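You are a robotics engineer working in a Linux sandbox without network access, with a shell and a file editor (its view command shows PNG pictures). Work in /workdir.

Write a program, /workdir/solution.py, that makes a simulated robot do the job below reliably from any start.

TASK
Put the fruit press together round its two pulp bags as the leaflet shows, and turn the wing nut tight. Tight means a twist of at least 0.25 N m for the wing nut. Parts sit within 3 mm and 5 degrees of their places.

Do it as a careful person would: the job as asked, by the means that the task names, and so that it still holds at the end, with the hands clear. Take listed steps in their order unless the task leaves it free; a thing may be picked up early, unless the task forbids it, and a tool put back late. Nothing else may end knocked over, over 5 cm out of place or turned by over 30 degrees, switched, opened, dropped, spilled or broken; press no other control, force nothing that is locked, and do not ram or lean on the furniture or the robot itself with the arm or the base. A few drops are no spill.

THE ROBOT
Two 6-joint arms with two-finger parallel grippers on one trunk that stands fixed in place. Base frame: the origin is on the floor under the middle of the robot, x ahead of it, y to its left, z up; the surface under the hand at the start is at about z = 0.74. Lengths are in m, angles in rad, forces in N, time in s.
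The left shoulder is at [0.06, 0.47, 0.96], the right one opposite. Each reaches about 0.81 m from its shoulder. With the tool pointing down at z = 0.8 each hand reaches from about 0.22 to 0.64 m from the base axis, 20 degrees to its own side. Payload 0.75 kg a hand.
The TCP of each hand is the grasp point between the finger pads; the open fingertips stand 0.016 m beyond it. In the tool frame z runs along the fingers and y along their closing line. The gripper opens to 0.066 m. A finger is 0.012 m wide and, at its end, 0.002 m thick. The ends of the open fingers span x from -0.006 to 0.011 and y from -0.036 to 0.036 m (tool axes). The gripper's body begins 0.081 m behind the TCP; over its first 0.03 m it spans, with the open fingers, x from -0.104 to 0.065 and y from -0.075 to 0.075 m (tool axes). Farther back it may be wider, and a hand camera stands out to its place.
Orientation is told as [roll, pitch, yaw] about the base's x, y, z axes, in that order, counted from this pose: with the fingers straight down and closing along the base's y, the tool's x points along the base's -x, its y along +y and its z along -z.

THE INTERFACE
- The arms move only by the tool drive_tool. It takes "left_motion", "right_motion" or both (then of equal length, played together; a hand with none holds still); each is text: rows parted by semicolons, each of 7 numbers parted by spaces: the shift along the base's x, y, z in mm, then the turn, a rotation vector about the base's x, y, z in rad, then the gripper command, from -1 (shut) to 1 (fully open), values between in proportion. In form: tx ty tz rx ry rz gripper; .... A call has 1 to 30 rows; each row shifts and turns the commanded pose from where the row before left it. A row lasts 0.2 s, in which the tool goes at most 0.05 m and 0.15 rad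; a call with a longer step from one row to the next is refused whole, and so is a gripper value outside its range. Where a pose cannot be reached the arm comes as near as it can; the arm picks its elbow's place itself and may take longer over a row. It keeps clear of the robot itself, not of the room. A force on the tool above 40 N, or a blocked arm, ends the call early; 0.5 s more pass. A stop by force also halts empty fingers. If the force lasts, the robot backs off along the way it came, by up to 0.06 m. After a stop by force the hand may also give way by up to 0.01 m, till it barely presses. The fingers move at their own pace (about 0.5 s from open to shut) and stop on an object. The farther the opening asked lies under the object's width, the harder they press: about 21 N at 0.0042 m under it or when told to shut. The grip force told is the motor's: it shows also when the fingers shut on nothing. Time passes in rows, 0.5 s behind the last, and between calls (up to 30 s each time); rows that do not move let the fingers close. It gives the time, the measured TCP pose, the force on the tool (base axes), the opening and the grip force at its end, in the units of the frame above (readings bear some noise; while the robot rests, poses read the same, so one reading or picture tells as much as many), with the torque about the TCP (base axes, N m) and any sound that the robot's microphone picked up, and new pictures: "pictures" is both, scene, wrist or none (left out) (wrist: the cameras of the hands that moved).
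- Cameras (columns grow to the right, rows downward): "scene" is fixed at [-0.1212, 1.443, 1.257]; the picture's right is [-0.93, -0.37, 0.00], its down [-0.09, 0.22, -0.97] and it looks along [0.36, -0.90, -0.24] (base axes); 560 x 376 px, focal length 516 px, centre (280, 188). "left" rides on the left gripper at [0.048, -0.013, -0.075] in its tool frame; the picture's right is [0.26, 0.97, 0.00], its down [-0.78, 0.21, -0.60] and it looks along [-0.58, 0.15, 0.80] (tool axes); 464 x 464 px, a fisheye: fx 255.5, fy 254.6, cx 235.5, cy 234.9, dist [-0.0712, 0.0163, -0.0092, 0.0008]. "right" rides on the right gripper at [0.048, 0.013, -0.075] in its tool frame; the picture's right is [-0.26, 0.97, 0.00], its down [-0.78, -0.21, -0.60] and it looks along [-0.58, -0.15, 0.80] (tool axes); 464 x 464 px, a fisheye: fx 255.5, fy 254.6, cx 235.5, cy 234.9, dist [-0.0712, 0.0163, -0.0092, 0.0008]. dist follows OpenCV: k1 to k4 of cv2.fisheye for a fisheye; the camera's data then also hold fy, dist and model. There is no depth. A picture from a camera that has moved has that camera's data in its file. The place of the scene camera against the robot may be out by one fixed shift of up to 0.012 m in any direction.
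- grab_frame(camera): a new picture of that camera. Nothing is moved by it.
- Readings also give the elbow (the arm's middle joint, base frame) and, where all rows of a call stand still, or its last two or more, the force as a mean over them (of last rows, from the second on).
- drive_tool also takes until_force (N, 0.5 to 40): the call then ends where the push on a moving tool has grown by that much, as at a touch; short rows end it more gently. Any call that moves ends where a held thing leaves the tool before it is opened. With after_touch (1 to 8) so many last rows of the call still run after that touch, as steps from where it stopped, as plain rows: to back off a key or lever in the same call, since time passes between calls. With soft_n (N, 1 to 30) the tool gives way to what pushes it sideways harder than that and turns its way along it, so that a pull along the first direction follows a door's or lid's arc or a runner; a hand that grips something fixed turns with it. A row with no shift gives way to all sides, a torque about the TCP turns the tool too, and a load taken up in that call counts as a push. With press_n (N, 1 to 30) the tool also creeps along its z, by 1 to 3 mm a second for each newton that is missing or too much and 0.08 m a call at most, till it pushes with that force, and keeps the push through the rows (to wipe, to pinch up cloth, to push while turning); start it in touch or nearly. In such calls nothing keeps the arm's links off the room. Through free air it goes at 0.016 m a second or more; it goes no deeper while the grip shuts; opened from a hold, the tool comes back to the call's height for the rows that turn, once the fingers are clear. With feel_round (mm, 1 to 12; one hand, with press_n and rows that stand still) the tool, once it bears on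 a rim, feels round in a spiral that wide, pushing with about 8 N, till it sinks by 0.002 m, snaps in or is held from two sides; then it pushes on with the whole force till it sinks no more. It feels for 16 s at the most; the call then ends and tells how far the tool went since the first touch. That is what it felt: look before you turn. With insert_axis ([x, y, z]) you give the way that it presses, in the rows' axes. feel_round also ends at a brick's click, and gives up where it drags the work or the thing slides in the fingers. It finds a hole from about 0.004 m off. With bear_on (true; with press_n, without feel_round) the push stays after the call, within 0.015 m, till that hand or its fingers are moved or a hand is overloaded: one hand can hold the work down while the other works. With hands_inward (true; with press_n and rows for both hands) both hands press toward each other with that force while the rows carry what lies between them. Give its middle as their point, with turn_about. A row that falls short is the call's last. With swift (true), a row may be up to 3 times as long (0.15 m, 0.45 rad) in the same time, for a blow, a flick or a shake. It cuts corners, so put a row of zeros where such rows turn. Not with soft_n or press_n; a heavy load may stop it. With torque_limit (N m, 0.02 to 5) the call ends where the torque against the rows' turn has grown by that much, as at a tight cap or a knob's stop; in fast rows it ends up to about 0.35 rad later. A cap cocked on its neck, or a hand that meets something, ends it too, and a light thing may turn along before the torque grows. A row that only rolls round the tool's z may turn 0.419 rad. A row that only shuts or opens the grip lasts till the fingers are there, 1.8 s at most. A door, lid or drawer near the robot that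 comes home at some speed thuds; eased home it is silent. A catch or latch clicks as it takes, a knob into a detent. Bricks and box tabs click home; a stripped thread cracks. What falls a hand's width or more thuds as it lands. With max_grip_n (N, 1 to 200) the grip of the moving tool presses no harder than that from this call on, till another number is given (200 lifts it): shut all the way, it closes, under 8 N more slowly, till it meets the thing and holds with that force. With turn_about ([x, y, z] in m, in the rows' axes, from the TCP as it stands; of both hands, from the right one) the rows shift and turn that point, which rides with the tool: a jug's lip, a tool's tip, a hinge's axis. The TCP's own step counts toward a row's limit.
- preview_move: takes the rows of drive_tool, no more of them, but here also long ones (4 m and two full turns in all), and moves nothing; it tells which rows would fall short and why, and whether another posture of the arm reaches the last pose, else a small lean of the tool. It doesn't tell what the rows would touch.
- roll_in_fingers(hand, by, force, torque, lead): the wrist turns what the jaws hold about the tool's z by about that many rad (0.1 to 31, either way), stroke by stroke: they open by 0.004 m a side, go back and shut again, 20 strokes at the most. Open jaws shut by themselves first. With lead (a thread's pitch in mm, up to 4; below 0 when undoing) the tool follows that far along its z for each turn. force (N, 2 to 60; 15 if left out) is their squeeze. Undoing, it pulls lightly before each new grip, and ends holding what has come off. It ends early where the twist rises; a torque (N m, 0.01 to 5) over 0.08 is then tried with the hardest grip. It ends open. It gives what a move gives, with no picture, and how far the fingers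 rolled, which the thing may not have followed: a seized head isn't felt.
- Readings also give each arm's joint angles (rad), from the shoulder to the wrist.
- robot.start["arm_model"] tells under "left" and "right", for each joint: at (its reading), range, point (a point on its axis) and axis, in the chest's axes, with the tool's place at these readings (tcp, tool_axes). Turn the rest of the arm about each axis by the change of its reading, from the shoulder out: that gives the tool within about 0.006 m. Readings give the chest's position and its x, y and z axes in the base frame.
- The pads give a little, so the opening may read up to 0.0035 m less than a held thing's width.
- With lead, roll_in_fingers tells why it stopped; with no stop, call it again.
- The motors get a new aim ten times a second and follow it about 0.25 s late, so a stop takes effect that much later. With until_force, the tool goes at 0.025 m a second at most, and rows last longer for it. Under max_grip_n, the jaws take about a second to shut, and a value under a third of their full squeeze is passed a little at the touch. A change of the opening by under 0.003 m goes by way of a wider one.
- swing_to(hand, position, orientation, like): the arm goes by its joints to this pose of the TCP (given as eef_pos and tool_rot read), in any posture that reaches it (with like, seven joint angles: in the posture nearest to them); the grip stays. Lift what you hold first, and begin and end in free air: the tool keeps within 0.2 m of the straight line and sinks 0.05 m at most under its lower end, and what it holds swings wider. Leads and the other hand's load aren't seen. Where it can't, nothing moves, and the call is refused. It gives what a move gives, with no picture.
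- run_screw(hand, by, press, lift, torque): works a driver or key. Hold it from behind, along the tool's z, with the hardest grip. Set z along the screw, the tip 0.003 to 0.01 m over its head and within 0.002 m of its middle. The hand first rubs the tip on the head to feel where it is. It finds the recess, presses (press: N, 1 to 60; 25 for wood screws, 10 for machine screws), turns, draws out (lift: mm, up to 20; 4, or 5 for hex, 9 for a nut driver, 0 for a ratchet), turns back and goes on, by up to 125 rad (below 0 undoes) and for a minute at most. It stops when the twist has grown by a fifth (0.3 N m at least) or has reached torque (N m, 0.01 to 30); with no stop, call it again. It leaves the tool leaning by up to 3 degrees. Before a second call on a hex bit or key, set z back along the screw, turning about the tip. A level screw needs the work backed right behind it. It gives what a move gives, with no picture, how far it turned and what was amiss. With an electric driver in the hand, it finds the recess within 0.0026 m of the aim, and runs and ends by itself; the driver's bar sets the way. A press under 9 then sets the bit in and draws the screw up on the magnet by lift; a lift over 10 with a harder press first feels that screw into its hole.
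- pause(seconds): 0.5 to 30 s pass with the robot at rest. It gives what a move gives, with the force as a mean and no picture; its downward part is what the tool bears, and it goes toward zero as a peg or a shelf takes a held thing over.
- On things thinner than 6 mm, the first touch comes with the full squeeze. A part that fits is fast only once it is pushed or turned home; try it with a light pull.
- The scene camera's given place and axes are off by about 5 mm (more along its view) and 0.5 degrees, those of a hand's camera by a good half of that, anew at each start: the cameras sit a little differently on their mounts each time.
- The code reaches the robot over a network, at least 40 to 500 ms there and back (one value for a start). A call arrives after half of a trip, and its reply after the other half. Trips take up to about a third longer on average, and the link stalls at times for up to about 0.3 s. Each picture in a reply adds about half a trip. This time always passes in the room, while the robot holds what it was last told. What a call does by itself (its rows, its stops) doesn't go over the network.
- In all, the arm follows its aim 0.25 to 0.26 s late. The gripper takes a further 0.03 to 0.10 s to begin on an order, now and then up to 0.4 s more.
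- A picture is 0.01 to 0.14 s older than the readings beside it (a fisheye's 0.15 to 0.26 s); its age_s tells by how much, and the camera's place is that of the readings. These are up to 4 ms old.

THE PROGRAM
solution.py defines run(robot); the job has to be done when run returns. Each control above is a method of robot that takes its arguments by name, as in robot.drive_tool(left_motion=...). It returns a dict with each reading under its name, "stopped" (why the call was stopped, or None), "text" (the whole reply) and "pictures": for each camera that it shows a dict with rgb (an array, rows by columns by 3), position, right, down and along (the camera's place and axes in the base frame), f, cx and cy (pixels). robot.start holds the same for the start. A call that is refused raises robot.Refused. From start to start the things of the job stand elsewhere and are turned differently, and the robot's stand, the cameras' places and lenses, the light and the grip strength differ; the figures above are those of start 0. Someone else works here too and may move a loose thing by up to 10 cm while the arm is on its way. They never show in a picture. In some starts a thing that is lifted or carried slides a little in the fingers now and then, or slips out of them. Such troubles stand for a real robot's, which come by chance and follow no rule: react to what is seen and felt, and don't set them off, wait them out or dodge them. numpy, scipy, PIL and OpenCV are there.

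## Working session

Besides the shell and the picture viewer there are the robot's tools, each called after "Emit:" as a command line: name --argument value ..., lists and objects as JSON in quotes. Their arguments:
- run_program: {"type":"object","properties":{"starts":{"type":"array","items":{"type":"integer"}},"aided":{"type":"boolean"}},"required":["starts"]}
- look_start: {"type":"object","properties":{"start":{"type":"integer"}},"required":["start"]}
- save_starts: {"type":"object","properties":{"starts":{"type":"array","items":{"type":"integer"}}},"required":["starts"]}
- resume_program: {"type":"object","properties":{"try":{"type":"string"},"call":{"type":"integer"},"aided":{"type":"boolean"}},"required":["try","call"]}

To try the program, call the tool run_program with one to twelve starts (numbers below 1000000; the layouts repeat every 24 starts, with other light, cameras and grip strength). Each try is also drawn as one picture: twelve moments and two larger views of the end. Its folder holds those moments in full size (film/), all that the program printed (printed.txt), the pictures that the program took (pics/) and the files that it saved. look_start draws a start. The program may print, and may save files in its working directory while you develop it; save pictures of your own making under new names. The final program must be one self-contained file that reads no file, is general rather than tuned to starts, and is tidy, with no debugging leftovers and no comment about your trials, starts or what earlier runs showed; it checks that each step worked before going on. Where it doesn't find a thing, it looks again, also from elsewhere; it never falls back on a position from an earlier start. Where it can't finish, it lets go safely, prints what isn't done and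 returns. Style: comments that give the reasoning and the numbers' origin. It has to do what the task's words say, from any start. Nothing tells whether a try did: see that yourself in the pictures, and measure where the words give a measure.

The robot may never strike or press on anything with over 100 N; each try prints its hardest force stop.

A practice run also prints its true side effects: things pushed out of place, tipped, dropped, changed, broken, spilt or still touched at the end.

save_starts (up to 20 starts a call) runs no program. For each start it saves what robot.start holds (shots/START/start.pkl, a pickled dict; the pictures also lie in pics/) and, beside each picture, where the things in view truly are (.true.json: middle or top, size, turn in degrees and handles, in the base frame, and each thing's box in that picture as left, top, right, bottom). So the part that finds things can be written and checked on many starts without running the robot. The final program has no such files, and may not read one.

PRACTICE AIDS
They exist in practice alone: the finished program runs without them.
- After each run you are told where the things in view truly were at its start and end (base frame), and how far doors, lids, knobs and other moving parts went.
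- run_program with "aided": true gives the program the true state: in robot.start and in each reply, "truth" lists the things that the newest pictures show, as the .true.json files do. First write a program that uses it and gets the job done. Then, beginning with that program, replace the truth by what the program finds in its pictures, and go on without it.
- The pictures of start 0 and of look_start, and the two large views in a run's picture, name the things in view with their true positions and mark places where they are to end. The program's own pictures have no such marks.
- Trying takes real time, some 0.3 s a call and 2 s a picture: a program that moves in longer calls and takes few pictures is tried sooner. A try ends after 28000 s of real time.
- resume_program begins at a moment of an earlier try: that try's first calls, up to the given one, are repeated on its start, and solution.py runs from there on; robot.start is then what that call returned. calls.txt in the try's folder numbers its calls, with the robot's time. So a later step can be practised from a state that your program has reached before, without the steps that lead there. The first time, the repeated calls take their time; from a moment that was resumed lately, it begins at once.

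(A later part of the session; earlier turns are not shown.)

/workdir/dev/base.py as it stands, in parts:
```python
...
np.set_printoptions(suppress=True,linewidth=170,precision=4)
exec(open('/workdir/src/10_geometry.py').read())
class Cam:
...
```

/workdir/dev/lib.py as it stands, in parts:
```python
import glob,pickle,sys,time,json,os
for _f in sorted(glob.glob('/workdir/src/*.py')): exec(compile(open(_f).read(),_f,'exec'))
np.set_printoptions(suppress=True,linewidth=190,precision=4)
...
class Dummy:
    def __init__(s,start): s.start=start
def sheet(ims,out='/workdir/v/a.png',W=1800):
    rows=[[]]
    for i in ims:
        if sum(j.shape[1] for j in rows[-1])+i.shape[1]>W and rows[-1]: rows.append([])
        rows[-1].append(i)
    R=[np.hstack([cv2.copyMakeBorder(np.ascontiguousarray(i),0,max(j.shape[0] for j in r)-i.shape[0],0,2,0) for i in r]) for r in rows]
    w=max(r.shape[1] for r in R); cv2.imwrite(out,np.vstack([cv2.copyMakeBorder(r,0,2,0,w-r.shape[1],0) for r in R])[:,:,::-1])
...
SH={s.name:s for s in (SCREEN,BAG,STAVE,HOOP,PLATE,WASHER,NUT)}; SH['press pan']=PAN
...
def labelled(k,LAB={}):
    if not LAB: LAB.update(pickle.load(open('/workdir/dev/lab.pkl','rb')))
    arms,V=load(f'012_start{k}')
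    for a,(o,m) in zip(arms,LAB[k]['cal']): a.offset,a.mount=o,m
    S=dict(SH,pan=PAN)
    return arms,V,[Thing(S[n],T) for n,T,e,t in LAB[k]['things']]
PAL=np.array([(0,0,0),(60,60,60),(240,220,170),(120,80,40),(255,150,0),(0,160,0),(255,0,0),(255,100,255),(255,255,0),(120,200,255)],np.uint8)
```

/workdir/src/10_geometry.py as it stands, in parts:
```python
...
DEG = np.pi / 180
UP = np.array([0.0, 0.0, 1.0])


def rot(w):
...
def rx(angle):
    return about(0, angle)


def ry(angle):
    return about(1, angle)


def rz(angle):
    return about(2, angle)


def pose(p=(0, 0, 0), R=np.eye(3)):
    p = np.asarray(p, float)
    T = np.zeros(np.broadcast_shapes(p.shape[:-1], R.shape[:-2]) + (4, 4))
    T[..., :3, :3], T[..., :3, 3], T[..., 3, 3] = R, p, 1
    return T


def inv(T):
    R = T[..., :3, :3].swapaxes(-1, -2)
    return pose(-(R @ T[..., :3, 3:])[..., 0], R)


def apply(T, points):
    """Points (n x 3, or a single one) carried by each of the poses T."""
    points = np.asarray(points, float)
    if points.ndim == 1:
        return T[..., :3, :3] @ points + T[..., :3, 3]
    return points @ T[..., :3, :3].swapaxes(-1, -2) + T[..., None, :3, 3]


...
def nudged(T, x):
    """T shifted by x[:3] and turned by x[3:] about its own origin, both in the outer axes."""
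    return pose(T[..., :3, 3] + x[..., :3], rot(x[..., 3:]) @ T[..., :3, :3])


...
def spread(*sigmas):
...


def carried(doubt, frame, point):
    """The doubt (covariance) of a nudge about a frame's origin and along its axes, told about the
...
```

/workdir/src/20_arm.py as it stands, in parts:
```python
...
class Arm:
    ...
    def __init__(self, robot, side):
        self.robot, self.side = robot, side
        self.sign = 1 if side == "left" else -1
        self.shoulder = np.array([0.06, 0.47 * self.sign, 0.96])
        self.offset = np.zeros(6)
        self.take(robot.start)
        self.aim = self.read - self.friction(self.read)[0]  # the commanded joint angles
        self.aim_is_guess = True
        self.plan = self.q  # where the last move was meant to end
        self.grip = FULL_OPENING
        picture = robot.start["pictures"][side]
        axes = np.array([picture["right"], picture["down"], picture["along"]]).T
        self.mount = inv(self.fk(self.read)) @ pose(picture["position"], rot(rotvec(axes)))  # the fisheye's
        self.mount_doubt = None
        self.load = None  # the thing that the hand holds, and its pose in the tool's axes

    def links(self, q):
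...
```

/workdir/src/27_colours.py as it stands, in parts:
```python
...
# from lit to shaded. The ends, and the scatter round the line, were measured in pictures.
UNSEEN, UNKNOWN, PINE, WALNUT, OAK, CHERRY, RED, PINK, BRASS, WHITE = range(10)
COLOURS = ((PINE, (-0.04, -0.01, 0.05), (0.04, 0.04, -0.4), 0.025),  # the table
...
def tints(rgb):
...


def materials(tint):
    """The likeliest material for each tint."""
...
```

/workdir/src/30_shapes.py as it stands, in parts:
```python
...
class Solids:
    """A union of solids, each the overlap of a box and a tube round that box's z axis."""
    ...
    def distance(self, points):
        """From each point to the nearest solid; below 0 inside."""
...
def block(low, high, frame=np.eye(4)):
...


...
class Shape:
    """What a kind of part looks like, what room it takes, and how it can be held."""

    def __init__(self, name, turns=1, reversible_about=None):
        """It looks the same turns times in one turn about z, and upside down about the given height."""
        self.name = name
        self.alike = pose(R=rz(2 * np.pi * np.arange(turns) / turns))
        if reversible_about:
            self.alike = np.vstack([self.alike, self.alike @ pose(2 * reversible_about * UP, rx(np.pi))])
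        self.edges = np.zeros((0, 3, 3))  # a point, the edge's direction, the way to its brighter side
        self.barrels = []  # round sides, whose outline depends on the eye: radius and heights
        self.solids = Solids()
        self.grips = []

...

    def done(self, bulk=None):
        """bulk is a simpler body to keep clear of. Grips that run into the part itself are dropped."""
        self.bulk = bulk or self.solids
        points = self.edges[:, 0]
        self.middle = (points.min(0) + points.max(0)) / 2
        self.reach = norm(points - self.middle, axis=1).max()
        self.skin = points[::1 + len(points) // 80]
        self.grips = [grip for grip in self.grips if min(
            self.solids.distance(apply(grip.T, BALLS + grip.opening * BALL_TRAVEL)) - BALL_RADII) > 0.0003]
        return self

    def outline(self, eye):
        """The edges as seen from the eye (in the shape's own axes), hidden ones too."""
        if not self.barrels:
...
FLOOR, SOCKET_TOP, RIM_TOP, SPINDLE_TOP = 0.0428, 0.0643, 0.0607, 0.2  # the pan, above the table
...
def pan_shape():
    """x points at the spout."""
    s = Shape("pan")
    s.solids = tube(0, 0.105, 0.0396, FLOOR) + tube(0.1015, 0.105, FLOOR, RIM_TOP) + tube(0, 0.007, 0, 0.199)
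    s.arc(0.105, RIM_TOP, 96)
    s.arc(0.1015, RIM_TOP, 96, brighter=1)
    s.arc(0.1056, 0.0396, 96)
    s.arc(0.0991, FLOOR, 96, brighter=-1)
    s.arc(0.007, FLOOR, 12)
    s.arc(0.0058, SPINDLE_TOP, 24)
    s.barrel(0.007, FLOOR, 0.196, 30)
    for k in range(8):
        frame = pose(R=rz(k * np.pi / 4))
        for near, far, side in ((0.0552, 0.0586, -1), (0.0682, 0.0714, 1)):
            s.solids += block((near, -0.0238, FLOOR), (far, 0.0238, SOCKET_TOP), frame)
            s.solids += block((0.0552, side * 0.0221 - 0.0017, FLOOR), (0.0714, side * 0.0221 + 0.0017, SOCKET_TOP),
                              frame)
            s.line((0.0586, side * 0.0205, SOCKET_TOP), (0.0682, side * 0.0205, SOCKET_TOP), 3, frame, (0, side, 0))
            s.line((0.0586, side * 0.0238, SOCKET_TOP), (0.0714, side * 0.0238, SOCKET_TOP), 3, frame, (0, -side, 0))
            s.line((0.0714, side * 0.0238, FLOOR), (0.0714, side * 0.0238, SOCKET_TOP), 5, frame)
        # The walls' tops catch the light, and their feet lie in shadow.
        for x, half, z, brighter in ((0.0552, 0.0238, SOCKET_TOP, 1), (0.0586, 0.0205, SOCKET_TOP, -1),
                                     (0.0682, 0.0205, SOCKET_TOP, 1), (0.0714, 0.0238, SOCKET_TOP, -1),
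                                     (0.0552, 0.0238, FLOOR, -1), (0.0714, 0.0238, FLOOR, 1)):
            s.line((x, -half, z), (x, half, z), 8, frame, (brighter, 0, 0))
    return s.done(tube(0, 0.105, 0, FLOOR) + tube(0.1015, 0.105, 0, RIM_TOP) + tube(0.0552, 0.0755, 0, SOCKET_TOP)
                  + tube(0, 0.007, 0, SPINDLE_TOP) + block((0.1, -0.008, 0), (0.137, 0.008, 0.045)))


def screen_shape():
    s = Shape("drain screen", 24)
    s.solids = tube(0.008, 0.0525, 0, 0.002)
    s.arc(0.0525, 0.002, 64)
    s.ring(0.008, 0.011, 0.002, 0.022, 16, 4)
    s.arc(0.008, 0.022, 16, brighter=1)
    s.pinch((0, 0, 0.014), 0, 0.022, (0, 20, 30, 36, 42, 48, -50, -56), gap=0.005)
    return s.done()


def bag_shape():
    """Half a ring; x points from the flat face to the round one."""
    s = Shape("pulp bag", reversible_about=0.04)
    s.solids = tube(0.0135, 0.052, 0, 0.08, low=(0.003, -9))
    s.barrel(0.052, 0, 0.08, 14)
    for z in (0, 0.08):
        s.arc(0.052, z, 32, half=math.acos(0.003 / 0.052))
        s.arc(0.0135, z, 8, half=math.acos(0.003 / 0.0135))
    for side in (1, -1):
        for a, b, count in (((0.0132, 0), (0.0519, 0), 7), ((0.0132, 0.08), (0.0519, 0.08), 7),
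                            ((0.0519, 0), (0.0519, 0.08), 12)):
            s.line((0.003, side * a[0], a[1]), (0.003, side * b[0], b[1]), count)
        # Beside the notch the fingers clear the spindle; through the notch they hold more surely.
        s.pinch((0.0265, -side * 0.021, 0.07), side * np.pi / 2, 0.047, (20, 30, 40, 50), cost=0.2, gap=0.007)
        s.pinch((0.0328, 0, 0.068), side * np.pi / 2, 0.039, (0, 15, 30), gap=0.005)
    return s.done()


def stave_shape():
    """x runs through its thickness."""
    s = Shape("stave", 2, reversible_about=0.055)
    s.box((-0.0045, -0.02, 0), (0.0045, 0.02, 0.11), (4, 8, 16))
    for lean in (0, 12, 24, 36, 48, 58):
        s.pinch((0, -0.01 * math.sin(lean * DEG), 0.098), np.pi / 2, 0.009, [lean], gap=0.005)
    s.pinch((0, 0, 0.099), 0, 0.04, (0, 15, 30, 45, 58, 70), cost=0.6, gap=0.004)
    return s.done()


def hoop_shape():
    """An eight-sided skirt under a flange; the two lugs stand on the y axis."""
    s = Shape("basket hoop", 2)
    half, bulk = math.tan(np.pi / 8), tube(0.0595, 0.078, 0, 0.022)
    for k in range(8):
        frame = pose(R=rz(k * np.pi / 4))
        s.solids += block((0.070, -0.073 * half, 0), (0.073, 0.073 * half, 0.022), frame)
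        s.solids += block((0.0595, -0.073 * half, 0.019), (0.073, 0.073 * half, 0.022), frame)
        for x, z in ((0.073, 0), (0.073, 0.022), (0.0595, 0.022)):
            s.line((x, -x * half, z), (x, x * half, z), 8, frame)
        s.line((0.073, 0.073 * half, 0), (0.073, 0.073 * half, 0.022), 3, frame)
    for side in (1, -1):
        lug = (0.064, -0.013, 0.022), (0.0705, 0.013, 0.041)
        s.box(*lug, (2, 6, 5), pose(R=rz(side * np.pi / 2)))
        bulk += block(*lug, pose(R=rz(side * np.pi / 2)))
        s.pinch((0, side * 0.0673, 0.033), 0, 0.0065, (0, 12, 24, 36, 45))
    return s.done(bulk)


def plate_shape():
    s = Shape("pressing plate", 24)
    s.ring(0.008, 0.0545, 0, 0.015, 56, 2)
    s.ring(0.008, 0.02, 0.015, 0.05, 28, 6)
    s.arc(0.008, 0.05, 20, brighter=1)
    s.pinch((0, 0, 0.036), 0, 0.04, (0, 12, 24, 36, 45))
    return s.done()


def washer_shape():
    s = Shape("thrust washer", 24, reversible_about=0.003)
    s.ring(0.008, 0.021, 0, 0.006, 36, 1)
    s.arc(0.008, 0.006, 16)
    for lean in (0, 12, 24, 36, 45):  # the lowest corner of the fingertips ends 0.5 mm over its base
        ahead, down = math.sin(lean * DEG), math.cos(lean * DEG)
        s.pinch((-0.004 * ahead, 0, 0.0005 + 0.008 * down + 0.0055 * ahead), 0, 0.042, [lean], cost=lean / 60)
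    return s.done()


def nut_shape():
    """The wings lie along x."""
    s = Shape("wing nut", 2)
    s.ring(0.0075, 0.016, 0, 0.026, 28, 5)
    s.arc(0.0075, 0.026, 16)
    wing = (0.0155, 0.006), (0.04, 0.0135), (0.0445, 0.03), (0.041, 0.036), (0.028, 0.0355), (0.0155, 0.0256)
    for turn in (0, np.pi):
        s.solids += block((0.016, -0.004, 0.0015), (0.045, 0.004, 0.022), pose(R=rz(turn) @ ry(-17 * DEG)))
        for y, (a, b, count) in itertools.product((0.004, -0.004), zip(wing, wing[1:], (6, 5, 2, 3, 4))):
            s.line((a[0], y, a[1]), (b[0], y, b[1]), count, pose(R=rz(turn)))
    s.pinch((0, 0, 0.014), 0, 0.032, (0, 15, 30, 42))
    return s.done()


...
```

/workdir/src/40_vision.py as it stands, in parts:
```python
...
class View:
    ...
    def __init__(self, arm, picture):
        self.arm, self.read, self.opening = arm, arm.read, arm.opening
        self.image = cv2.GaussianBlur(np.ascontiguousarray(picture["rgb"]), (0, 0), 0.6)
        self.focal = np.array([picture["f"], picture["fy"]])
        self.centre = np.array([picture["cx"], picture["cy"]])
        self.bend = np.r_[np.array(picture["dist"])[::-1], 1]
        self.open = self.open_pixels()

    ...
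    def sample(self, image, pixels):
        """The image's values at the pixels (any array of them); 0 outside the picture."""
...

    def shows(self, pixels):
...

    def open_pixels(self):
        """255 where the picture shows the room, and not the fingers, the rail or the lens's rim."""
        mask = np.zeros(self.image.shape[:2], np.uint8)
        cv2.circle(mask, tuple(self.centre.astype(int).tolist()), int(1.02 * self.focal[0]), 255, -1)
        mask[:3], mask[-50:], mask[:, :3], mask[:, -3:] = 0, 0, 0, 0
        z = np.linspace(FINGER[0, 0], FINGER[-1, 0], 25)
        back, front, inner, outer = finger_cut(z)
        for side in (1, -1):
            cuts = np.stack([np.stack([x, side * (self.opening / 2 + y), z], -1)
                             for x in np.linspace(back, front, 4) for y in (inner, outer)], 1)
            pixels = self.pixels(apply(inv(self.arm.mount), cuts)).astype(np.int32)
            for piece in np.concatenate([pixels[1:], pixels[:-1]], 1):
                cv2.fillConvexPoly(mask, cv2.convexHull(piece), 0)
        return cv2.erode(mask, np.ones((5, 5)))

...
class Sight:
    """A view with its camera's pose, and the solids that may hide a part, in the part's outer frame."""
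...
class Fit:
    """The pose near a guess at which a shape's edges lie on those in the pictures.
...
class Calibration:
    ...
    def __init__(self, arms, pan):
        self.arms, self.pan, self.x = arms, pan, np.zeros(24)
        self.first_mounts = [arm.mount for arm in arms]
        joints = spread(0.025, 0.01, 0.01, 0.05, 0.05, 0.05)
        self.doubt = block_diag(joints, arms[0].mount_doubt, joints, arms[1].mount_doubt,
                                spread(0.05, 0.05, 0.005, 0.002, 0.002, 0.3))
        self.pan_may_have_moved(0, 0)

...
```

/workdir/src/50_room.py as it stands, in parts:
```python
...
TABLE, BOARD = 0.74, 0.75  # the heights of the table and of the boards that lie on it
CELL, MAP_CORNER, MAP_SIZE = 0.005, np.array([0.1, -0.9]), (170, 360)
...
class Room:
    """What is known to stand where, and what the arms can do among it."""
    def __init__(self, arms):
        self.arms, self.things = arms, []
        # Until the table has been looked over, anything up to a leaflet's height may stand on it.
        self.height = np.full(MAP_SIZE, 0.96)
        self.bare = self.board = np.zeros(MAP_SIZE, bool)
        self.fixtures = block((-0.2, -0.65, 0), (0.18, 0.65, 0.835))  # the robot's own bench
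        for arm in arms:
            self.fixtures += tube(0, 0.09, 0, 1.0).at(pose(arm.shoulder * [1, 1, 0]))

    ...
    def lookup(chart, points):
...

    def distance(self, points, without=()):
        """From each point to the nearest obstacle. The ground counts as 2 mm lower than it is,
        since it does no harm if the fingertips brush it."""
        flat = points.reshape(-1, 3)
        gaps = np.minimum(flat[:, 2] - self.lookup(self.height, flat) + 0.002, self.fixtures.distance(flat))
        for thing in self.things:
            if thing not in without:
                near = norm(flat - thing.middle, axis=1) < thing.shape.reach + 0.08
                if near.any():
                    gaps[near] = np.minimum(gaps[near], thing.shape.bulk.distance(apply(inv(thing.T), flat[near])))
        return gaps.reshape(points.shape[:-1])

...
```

View /workdir/v/a.png

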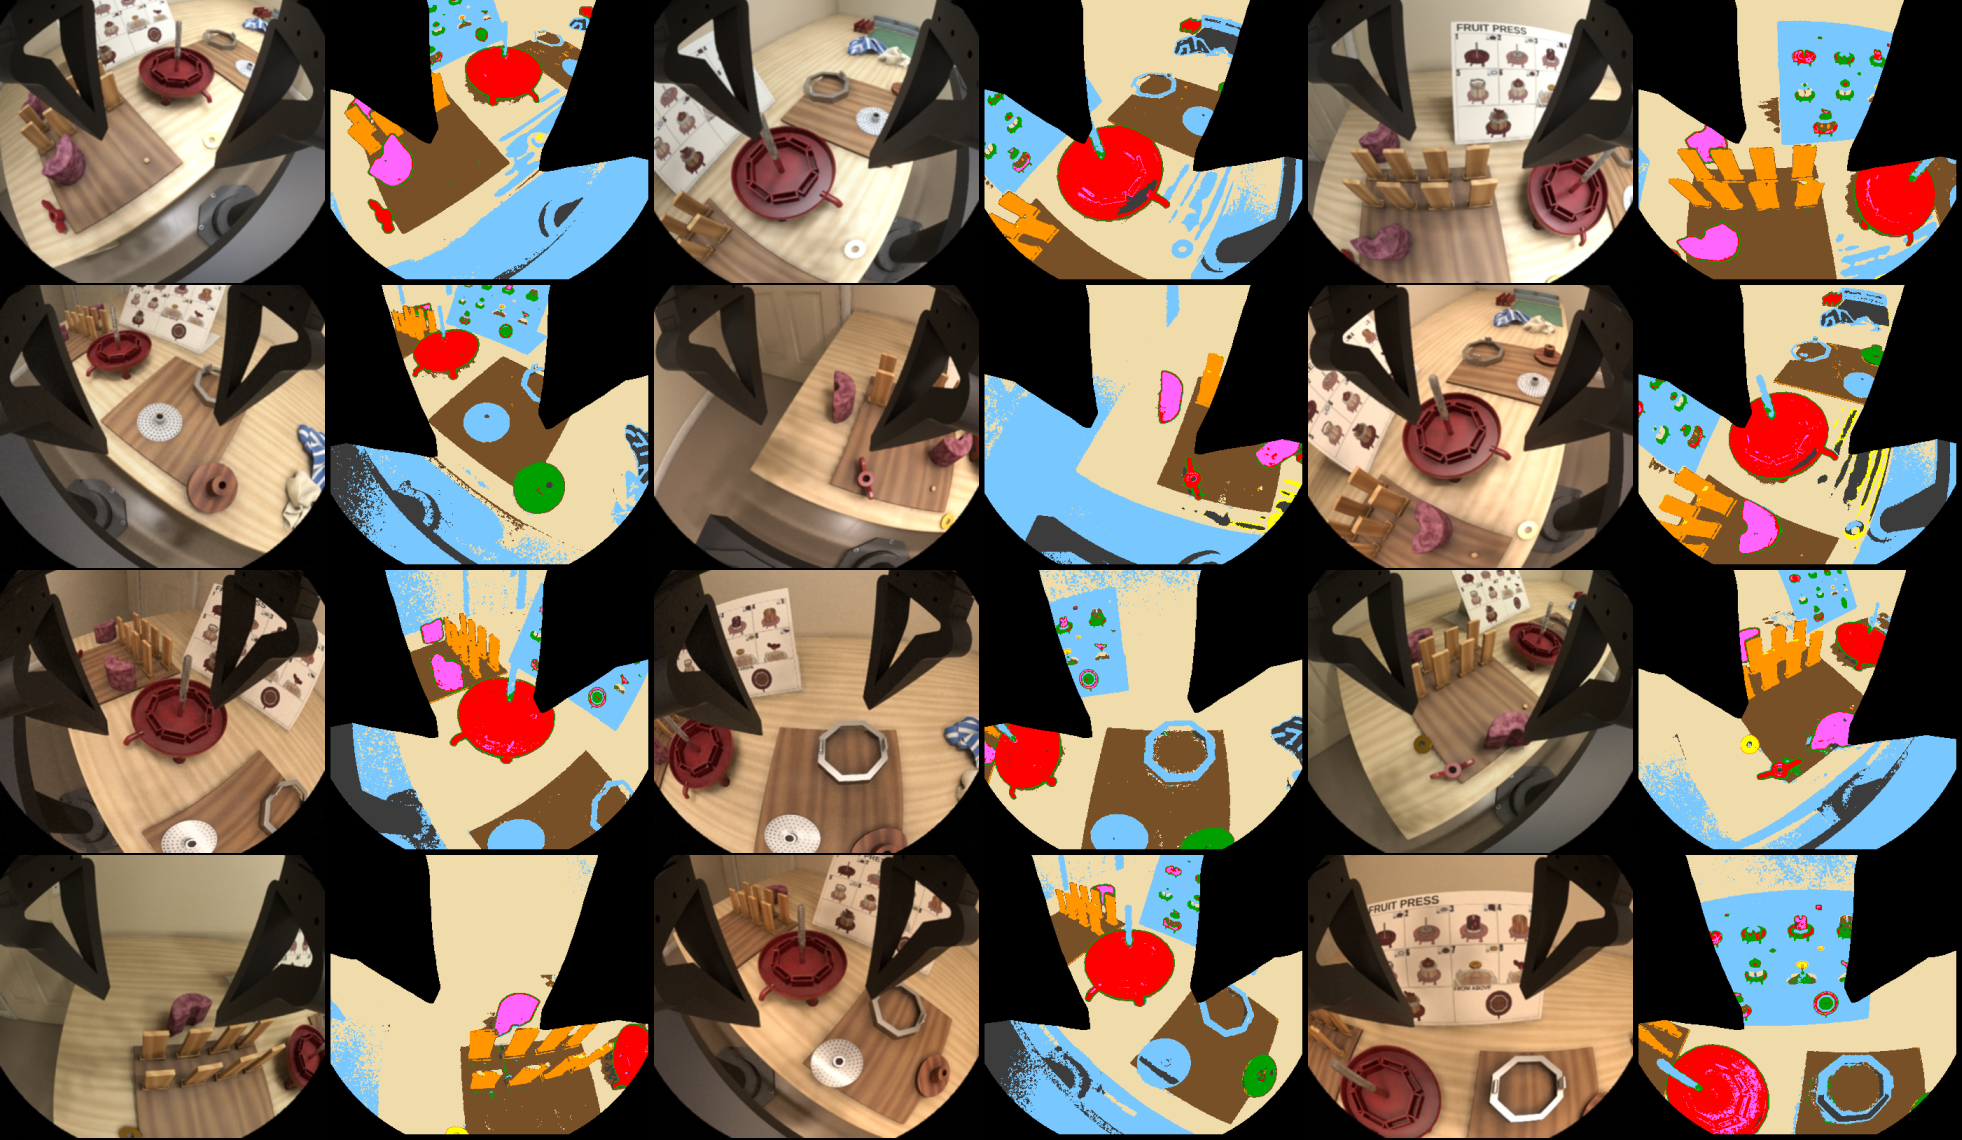

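```bash
cd /workdir && python - <<'E'
import re
def sub(f,a,b,n=1):
    s=open('/workdir/src/'+f).read(); assert a in s,(f,a); open('/workdir/src/'+f,'w').write(s.replace(a,b) if n==0 else s.replace(a,b,n))
sub('27_colours.py','UNSEEN, UNKNOWN, PINE, WALNUT, OAK, CHERRY, RED, PINK, BRASS, WHITE = range(10)','UNSEEN, UNKNOWN, GLARE, PINE, WALNUT, OAK, CHERRY, RED, PINK, BRASS, WHITE = range(11)')
sub('30_shapes.py','''    def __init__(self, name, turns=1, reversible_about=None):''','''    def __init__(self, name, material=UNKNOWN, turns=1, reversible_about=None):''')
sub('30_shapes.py','''        self.name = name
''','''        self.name, self.material = name, material
''')
sub('30_shapes.py','''    def done(self, bulk=None):
        """bulk is a simpler body to keep clear of. Grips that run into the part itself are dropped."""''','''    def done(self, bulk=None, coloured=(0, 1)):
        """bulk is a simpler body to keep clear of; coloured, the heights between which the part shows
        its material. Grips that run into the part itself are dropped."""''')
sub('30_shapes.py','''        self.skin = points[::1 + len(points) // 80]
''','''        self.skin = points[::1 + len(points) // 80]
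        # Points just inside the edges show the part's colour from wherever it is seen.
        inner = RANDOM.choice(points, 4000) + RANDOM.normal(0, 0.002, (4000, 3))
        inner = inner[(coloured[0] < inner[:, 2]) & (inner[:, 2] < coloured[1])]
        depth = -self.solids.distance(inner)
        self.body = inner[depth > 0.4 * depth.max()][:48]
''')
sub('30_shapes.py','Shape("pan")','Shape("pan", RED)')
sub('30_shapes.py','block((0.1, -0.008, 0), (0.137, 0.008, 0.045)))','block((0.1, -0.008, 0), (0.137, 0.008, 0.045)), (0, RIM_TOP))')
sub('30_shapes.py','Shape("drain screen", 24)','Shape("drain screen", WHITE, 24)')
sub('30_shapes.py','Shape("pulp bag", rev','Shape("pulp bag", PINK, rev')
sub('30_shapes.py','Shape("stave", 2','Shape("stave", OAK, 2')
sub('30_shapes.py','Shape("basket hoop", 2','Shape("basket hoop", WHITE, 2')
sub('30_shapes.py','return s.done(bulk)','return s.done(bulk, (0.019, 1))  # the skirt mirrors what is round it')
sub('30_shapes.py','Shape("pressing plate", 24','Shape("pressing plate", CHERRY, 24')
sub('30_shapes.py','Shape("thrust washer", 24','Shape("thrust washer", BRASS, 24')
sub('30_shapes.py','Shape("wing nut", 2','Shape("wing nut", RED, 2')
sub('10_geometry.py','UP = np.array([0.0, 0.0, 1.0])\n','UP = np.array([0.0, 0.0, 1.0])\nRANDOM = np.random.default_rng(0)\n')
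sub('20_arm.py','        self.mount_doubt = None\n','        self.mount_doubt = None\n        self.table_tint = None  # how the table looks in that camera\n')
sub('40_vision.py','''    def open_pixels(self):''','''    @functools.cached_property
    def labels(self):
        labels = materials(tints(self.image) - self.arm.table_tint)
        labels[self.image.max(2) > 250] = GLARE
        labels[self.open == 0] = UNSEEN
        return labels

    def project(self, points):
        into = inv(self.camera).astype(np.float32)
        return self.pixels(points.astype(np.float32) @ into[:3, :3].T + into[:3, 3])

    def labels_at(self, points):
        column, row = np.moveaxis(self.project(points) + 0.5, -1, 0).astype(np.int32)
        return self.labels[row.clip(0, self.labels.shape[0] - 1), column.clip(0, self.labels.shape[1] - 1)]

    def open_pixels(self):''')
sub('40_vision.py','''        self.focal = np.array([picture["f"], picture["fy"]])
        self.centre = np.array([picture["cx"], picture["cy"]])
        self.bend = np.r_[np.array(picture["dist"])[::-1], 1]''','''        self.focal = np.float32([picture["f"], picture["fy"]])
        self.centre = np.float32([picture["cx"], picture["cy"]])
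        self.bend = np.float32([*picture["dist"][::-1], 1])''')
sub('40_vision.py','joints = spread(0.025, 0.01, 0.01,','joints = spread(0.025, 0.005, 0.005,')
sub('40_vision.py','spread(0.05, 0.05, 0.005, 0.002, 0.002, 0.3)','spread(0.05, 0.05, 0.002, 0.002, 0.002, 0.3)')
E
sed -i 's/^PAL=np.array(\[(0,0,0),(60,60,60),/PAL=np.array([(0,0,0),(60,60,60),(255,255,255),/' dev/lib.py
cat > src/55_finding.py <<'E'
# ---------------------------------------------------------------- finding things
WORK_AREA = np.array([[0.17, -0.72], [0.85, 0.72]])  # what the hands reach, in front of the robot's bench
ATTITUDES = np.array([np.eye(3)] * 5 + [rx(np.pi), rx(np.pi / 2), rx(-np.pi / 2), ry(np.pi / 2), ry(-np.pi / 2)])


def table_tint(views):
    """The commonest tint near that of pale wood, where the views show the table's plane."""
    points = np.c_[RANDOM.uniform(*WORK_AREA, (5000, 2)), np.full(5000, TABLE)]
    pixels = [view.project(points) for view in views]
    colours = np.vstack([view.sample(view.image, at[view.shows(at)]) for view, at in zip(views, pixels)])
    seen, tint = tints(colours[colours.max(1) < 248]), np.array([0.15, 0.25, 5.4])
    for width in (0.1, 0.06, 0.04, 0.03, 0.03):
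        tint = np.average(seen, 0, np.exp(-0.5 * (((seen - tint) / [width, width, 0.12]) ** 2).sum(1)) + 1e-9)
    return np.float32(tint)


def agreement(material, points, views):
    """How well the views agree that the points, along the last axis but one, are of the material:
    from 1 down to -1. Bare ground speaks against it; another part may merely stand in front."""
    worth = np.full(WHITE + 1, -0.3)
    worth[[UNSEEN, PINE, WALNUT, GLARE, material]] = 0, -1, -1, 0 if material in (WHITE, BRASS) else -0.5, 1
    votes = seen = 0
    for view in views:
        labels = view.labels_at(points)
        votes, seen = votes + worth[labels].mean(-1), seen + (labels != UNSEEN).mean(-1)
    return votes / (seen + 0.03 * len(views) + 0.02)


def best_views(point, views, count=6):
    """The nearest views that show the point."""
    showing = [view for view in views if view.labels_at(point) != UNSEEN]
    return sorted(showing, key=lambda view: norm(view.camera[:3, 3] - point))[:count]


def sights_of(room, point, views, without=()):
    """The views, each with the things that may stand between it and something at the point."""
    sights = []
    for view in views:
        camera, screens = view.camera, Solids()
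        line = np.linspace(camera[:3, 3], point, 12)
        for thing in room.things:
            if thing not in without and norm(line - thing.middle, axis=1).min() < thing.shape.reach + 0.08:
                screens += thing.shape.solids.at(thing.T)
        sights.append(Sight(view, camera, screens))
    return sights


def evolve(shape, T, views, shift, turn):
    """Breeds poses from the guesses T, in ever smaller steps, toward the one at which the part
    lies best within its colour. shift and turn are the first steps along and about x, y and z."""
    middle = pose(shape.middle)
    T, body, skin = T @ middle, shape.body - shape.middle, shape.skin - shape.middle
    for scale in (1, 0.75, 0.55, 0.4, 0.28, 0.2, 0.14, 0):
        sunk = np.maximum(0, TABLE - 0.004 - apply(T, skin)[..., 2].min(1))
        T = T[np.argsort(20 * sunk - agreement(shape.material, apply(T, body), views))[:25]]
        steps = RANDOM.normal(0, scale, (300, 6)) * np.r_[shift, turn] * RANDOM.random((300, 1)) ** 0.5
        T = np.vstack([T, nudged(T[np.arange(300) % len(T)], steps)])
    return T[0] @ inv(middle)


def judged(shape, fit, views):
    """Gives the fit a quality, which is high only if both edges and colour agree."""
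    fit.colour = agreement(shape.material, apply(fit.T, shape.body), views)
    fit.quality = fit.score * max(fit.colour, 0)
    return fit


def search(room, shape, views, area, count=1, without=()):
    """Up to count parts of this shape in the area (two corners), in any attitude, apart from the
    known things. Spots that many views show in the right colour are where the guesses start."""
    low, high = np.r_[area[0], TABLE], np.r_[area[1], BOARD + 2 * shape.reach]
    spots = RANDOM.uniform(low, high, (int(np.prod(high - low) / (0.2 * shape.reach) ** 3 + 5000), 3))
    spots = spots[room.lookup(room.table, spots)]
    worth = agreement(shape.material, spots[:, None], views)
    spots, worth = spots[worth > 0.2], worth[worth > 0.2]
    spots = spots[np.argsort(-worth)]
    spots = spots[room.distance(spots, without, ground=False) > 0.008]
    fits = []
    for _ in range(2 * count + 4):
        if not len(spots) or sum(fit.quality > SURE for fit in fits) >= count:
            break
        near = spots[norm(spots - spots[0], axis=1) < min(shape.reach, 0.03)][:40]
        seen = best_views(spots[0], views)
        R = rz(RANDOM.uniform(0, 2 * np.pi, 1200)) @ RANDOM.choice(ATTITUDES, 1200)
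        at = RANDOM.choice(near, 1200) - np.einsum("nij,nj->ni", R, RANDOM.choice(shape.body, 1200))
        at[:900, 2] = (TABLE + BOARD) / 2 - (R[:900, 2] @ shape.skin.T).min(1)  # most things rest on the ground
        T = evolve(shape, pose(at, R), seen, [0.012] * 3, [0.35] * 3)
        doubt = carried(spread([0.004] * 3, [0.15] * 3), pose(apply(T, shape.middle)), T[:3, 3])
        fit = Fit(shape, T, doubt, sights_of(room, spots[0], seen, without), widths=(3, 2.5, 2, 1.5, 1, 0.8))
        judged(shape, fit, seen)
        rivals = [other for other in fits if shape.bulk.distance(apply(inv(other.T) @ fit.T, shape.body)).min() < 0.003]
        if fit.quality > max([LIKELY] + [other.quality for other in rivals]):
            fits = [other for other in fits if other not in rivals] + [fit]
        spent = norm(spots - spots[0], axis=1) < 0.012
        spots = spots[~spent & (shape.bulk.distance(apply(inv(fit.T), spots)) > (0.012 if fit in fits else 0.004))]
    return sorted(fits, key=lambda fit: -fit.quality)[:count]


LIKELY, SURE = 0.25, 0.5


def patches(mask, least):
    """The convex hulls of the mask's solid patches of more than least square metres, as masks."""
    solid = cv2.morphologyEx(mask.astype(np.uint8), cv2.MORPH_OPEN, np.ones((5, 5)))
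    outlines = cv2.findContours(solid, cv2.RETR_EXTERNAL, cv2.CHAIN_APPROX_SIMPLE)[0]
    return [cv2.convexHull(outline) for outline in outlines if cv2.contourArea(outline) * CELL ** 2 > least]


def filled(outlines):
    return cv2.fillPoly(np.zeros(MAP_SIZE, np.uint8), outlines, 1) > 0 if outlines else np.zeros(MAP_SIZE, bool)


def chart_ground(room, views):
    """Maps the table, the boards on it, and what else stands high on it: the leaflet."""
    cells = room.cells()
    pale, dark, seen = np.zeros((3, len(cells)))
    for view in views:
        points = np.c_[cells, np.full(len(cells), (TABLE + BOARD) / 2)]
        labels = view.labels_at(points)
        weight = (labels != UNSEEN) * norm(points - view.camera[:3, 3], axis=1) ** -4
        # The floor beyond the table has much the same tint, but it is darker.
        lit = np.log(view.sample(view.image[..., 0], view.project(points)) + 6) > view.arm.table_tint[2] - 0.7
        pale += weight * ((labels == PINE) & lit | (labels == GLARE))
        dark += weight * (labels == WALNUT)
        seen += weight
    boards = [np.int32(cv2.boxPoints(cv2.minAreaRect(outline)).round())
              for outline in patches(((dark > 0.5 * seen) & (seen > 0)).reshape(MAP_SIZE), 0.02)]
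    room.board = filled(boards)
    room.table = filled(patches((pale > 0.7 * seen).reshape(MAP_SIZE) | room.board, 0.1))
    room.height = np.where(ndimage.binary_dilation(room.board), BOARD, TABLE)
    points = RANDOM.uniform((*WORK_AREA[0], 0.79), (*WORK_AREA[1], 1.0), (60000, 3))
    points = points[room.lookup(room.table, points)]
    room.paper = points[agreement(WHITE, points[:, None], views) > 0.5]


E
python - <<'E'
s=open('/workdir/src/50_room.py').read()
s=s.replace("self.bare = self.board = np.zeros(MAP_SIZE, bool)","self.table, self.board = np.ones(MAP_SIZE, bool), np.zeros(MAP_SIZE, bool)")
s=s.replace("def distance(self, points, without=()):","def distance(self, points, without=(), ground=True):")
s=s.replace("""        gaps = np.minimum(flat[:, 2] - self.lookup(self.height, flat) + 0.002, self.fixtures.distance(flat))
""","""        gaps = self.fixtures.distance(flat)
        if ground:
            gaps = np.minimum(gaps, flat[:, 2] - self.lookup(self.height, flat) + 0.002)
""")
open('/workdir/src/50_room.py','w').write(s)
E
cat > dev/t.py <<'E'
exec(open('/workdir/dev/lib.py').read())
print([len(s.body) for s in SH.values()])
ims=[]
for k in range(120,132):
    arms,V,things=labelled(k); room=Room(arms); t=time.time()
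    for a in arms: a.table_tint=table_tint([v for v in V if v.arm is a])
    chart_ground(room,V); print(k,time.time()-t,len(room.paper))
    P=np.c_[room.cells(),np.full(len(room.cells()),.745)]; C=np.zeros((len(P),3)); W=np.zeros(len(P))+1e-9
    for v in V: u=v.project(P); w=v.shows(u)*norm(P-v.camera[:3,3],axis=1)**-10; C+=w[:,None]*v.sample(v.image,u); W+=w
    im=cv2.resize((C/W[:,None]).reshape(*MAP_SIZE,3).astype(np.uint8),None,fx=2,fy=2)
    for m,c in((room.table,(0,255,0)),(room.board,(0,0,255))): cv2.drawContours(im,[2*o for o in cv2.findContours(m.astype(np.uint8),0,1)[0]],-1,c,1)
    for p in room.paper: cv2.circle(im,tuple((2*(p[:2]-MAP_CORNER)/CELL).astype(int)[::-1].tolist()),1,(255,0,0),-1)
    ims.append(im[::-1,::-1][:,30:-30])
sheet(ims,W=2000)
E
python dev/t.py
```

```text
[48, 48, 48, 48, 48, 48, 48, 48]
120 1.9257848262786865 4411
121 1.8396410942077637 1625
122 1.8360426425933838 6415
123 1.8825395107269287 4327
124 1.7885072231292725 3184
125 1.8686344623565674 4545
126 1.8535282611846924 3642
127 1.8277616500854492 5036
128 1.8461730480194092 3721
129 1.7736585140228271 2873
130 1.8363041877746582 2613
131 1.8136875629425049 4108
```

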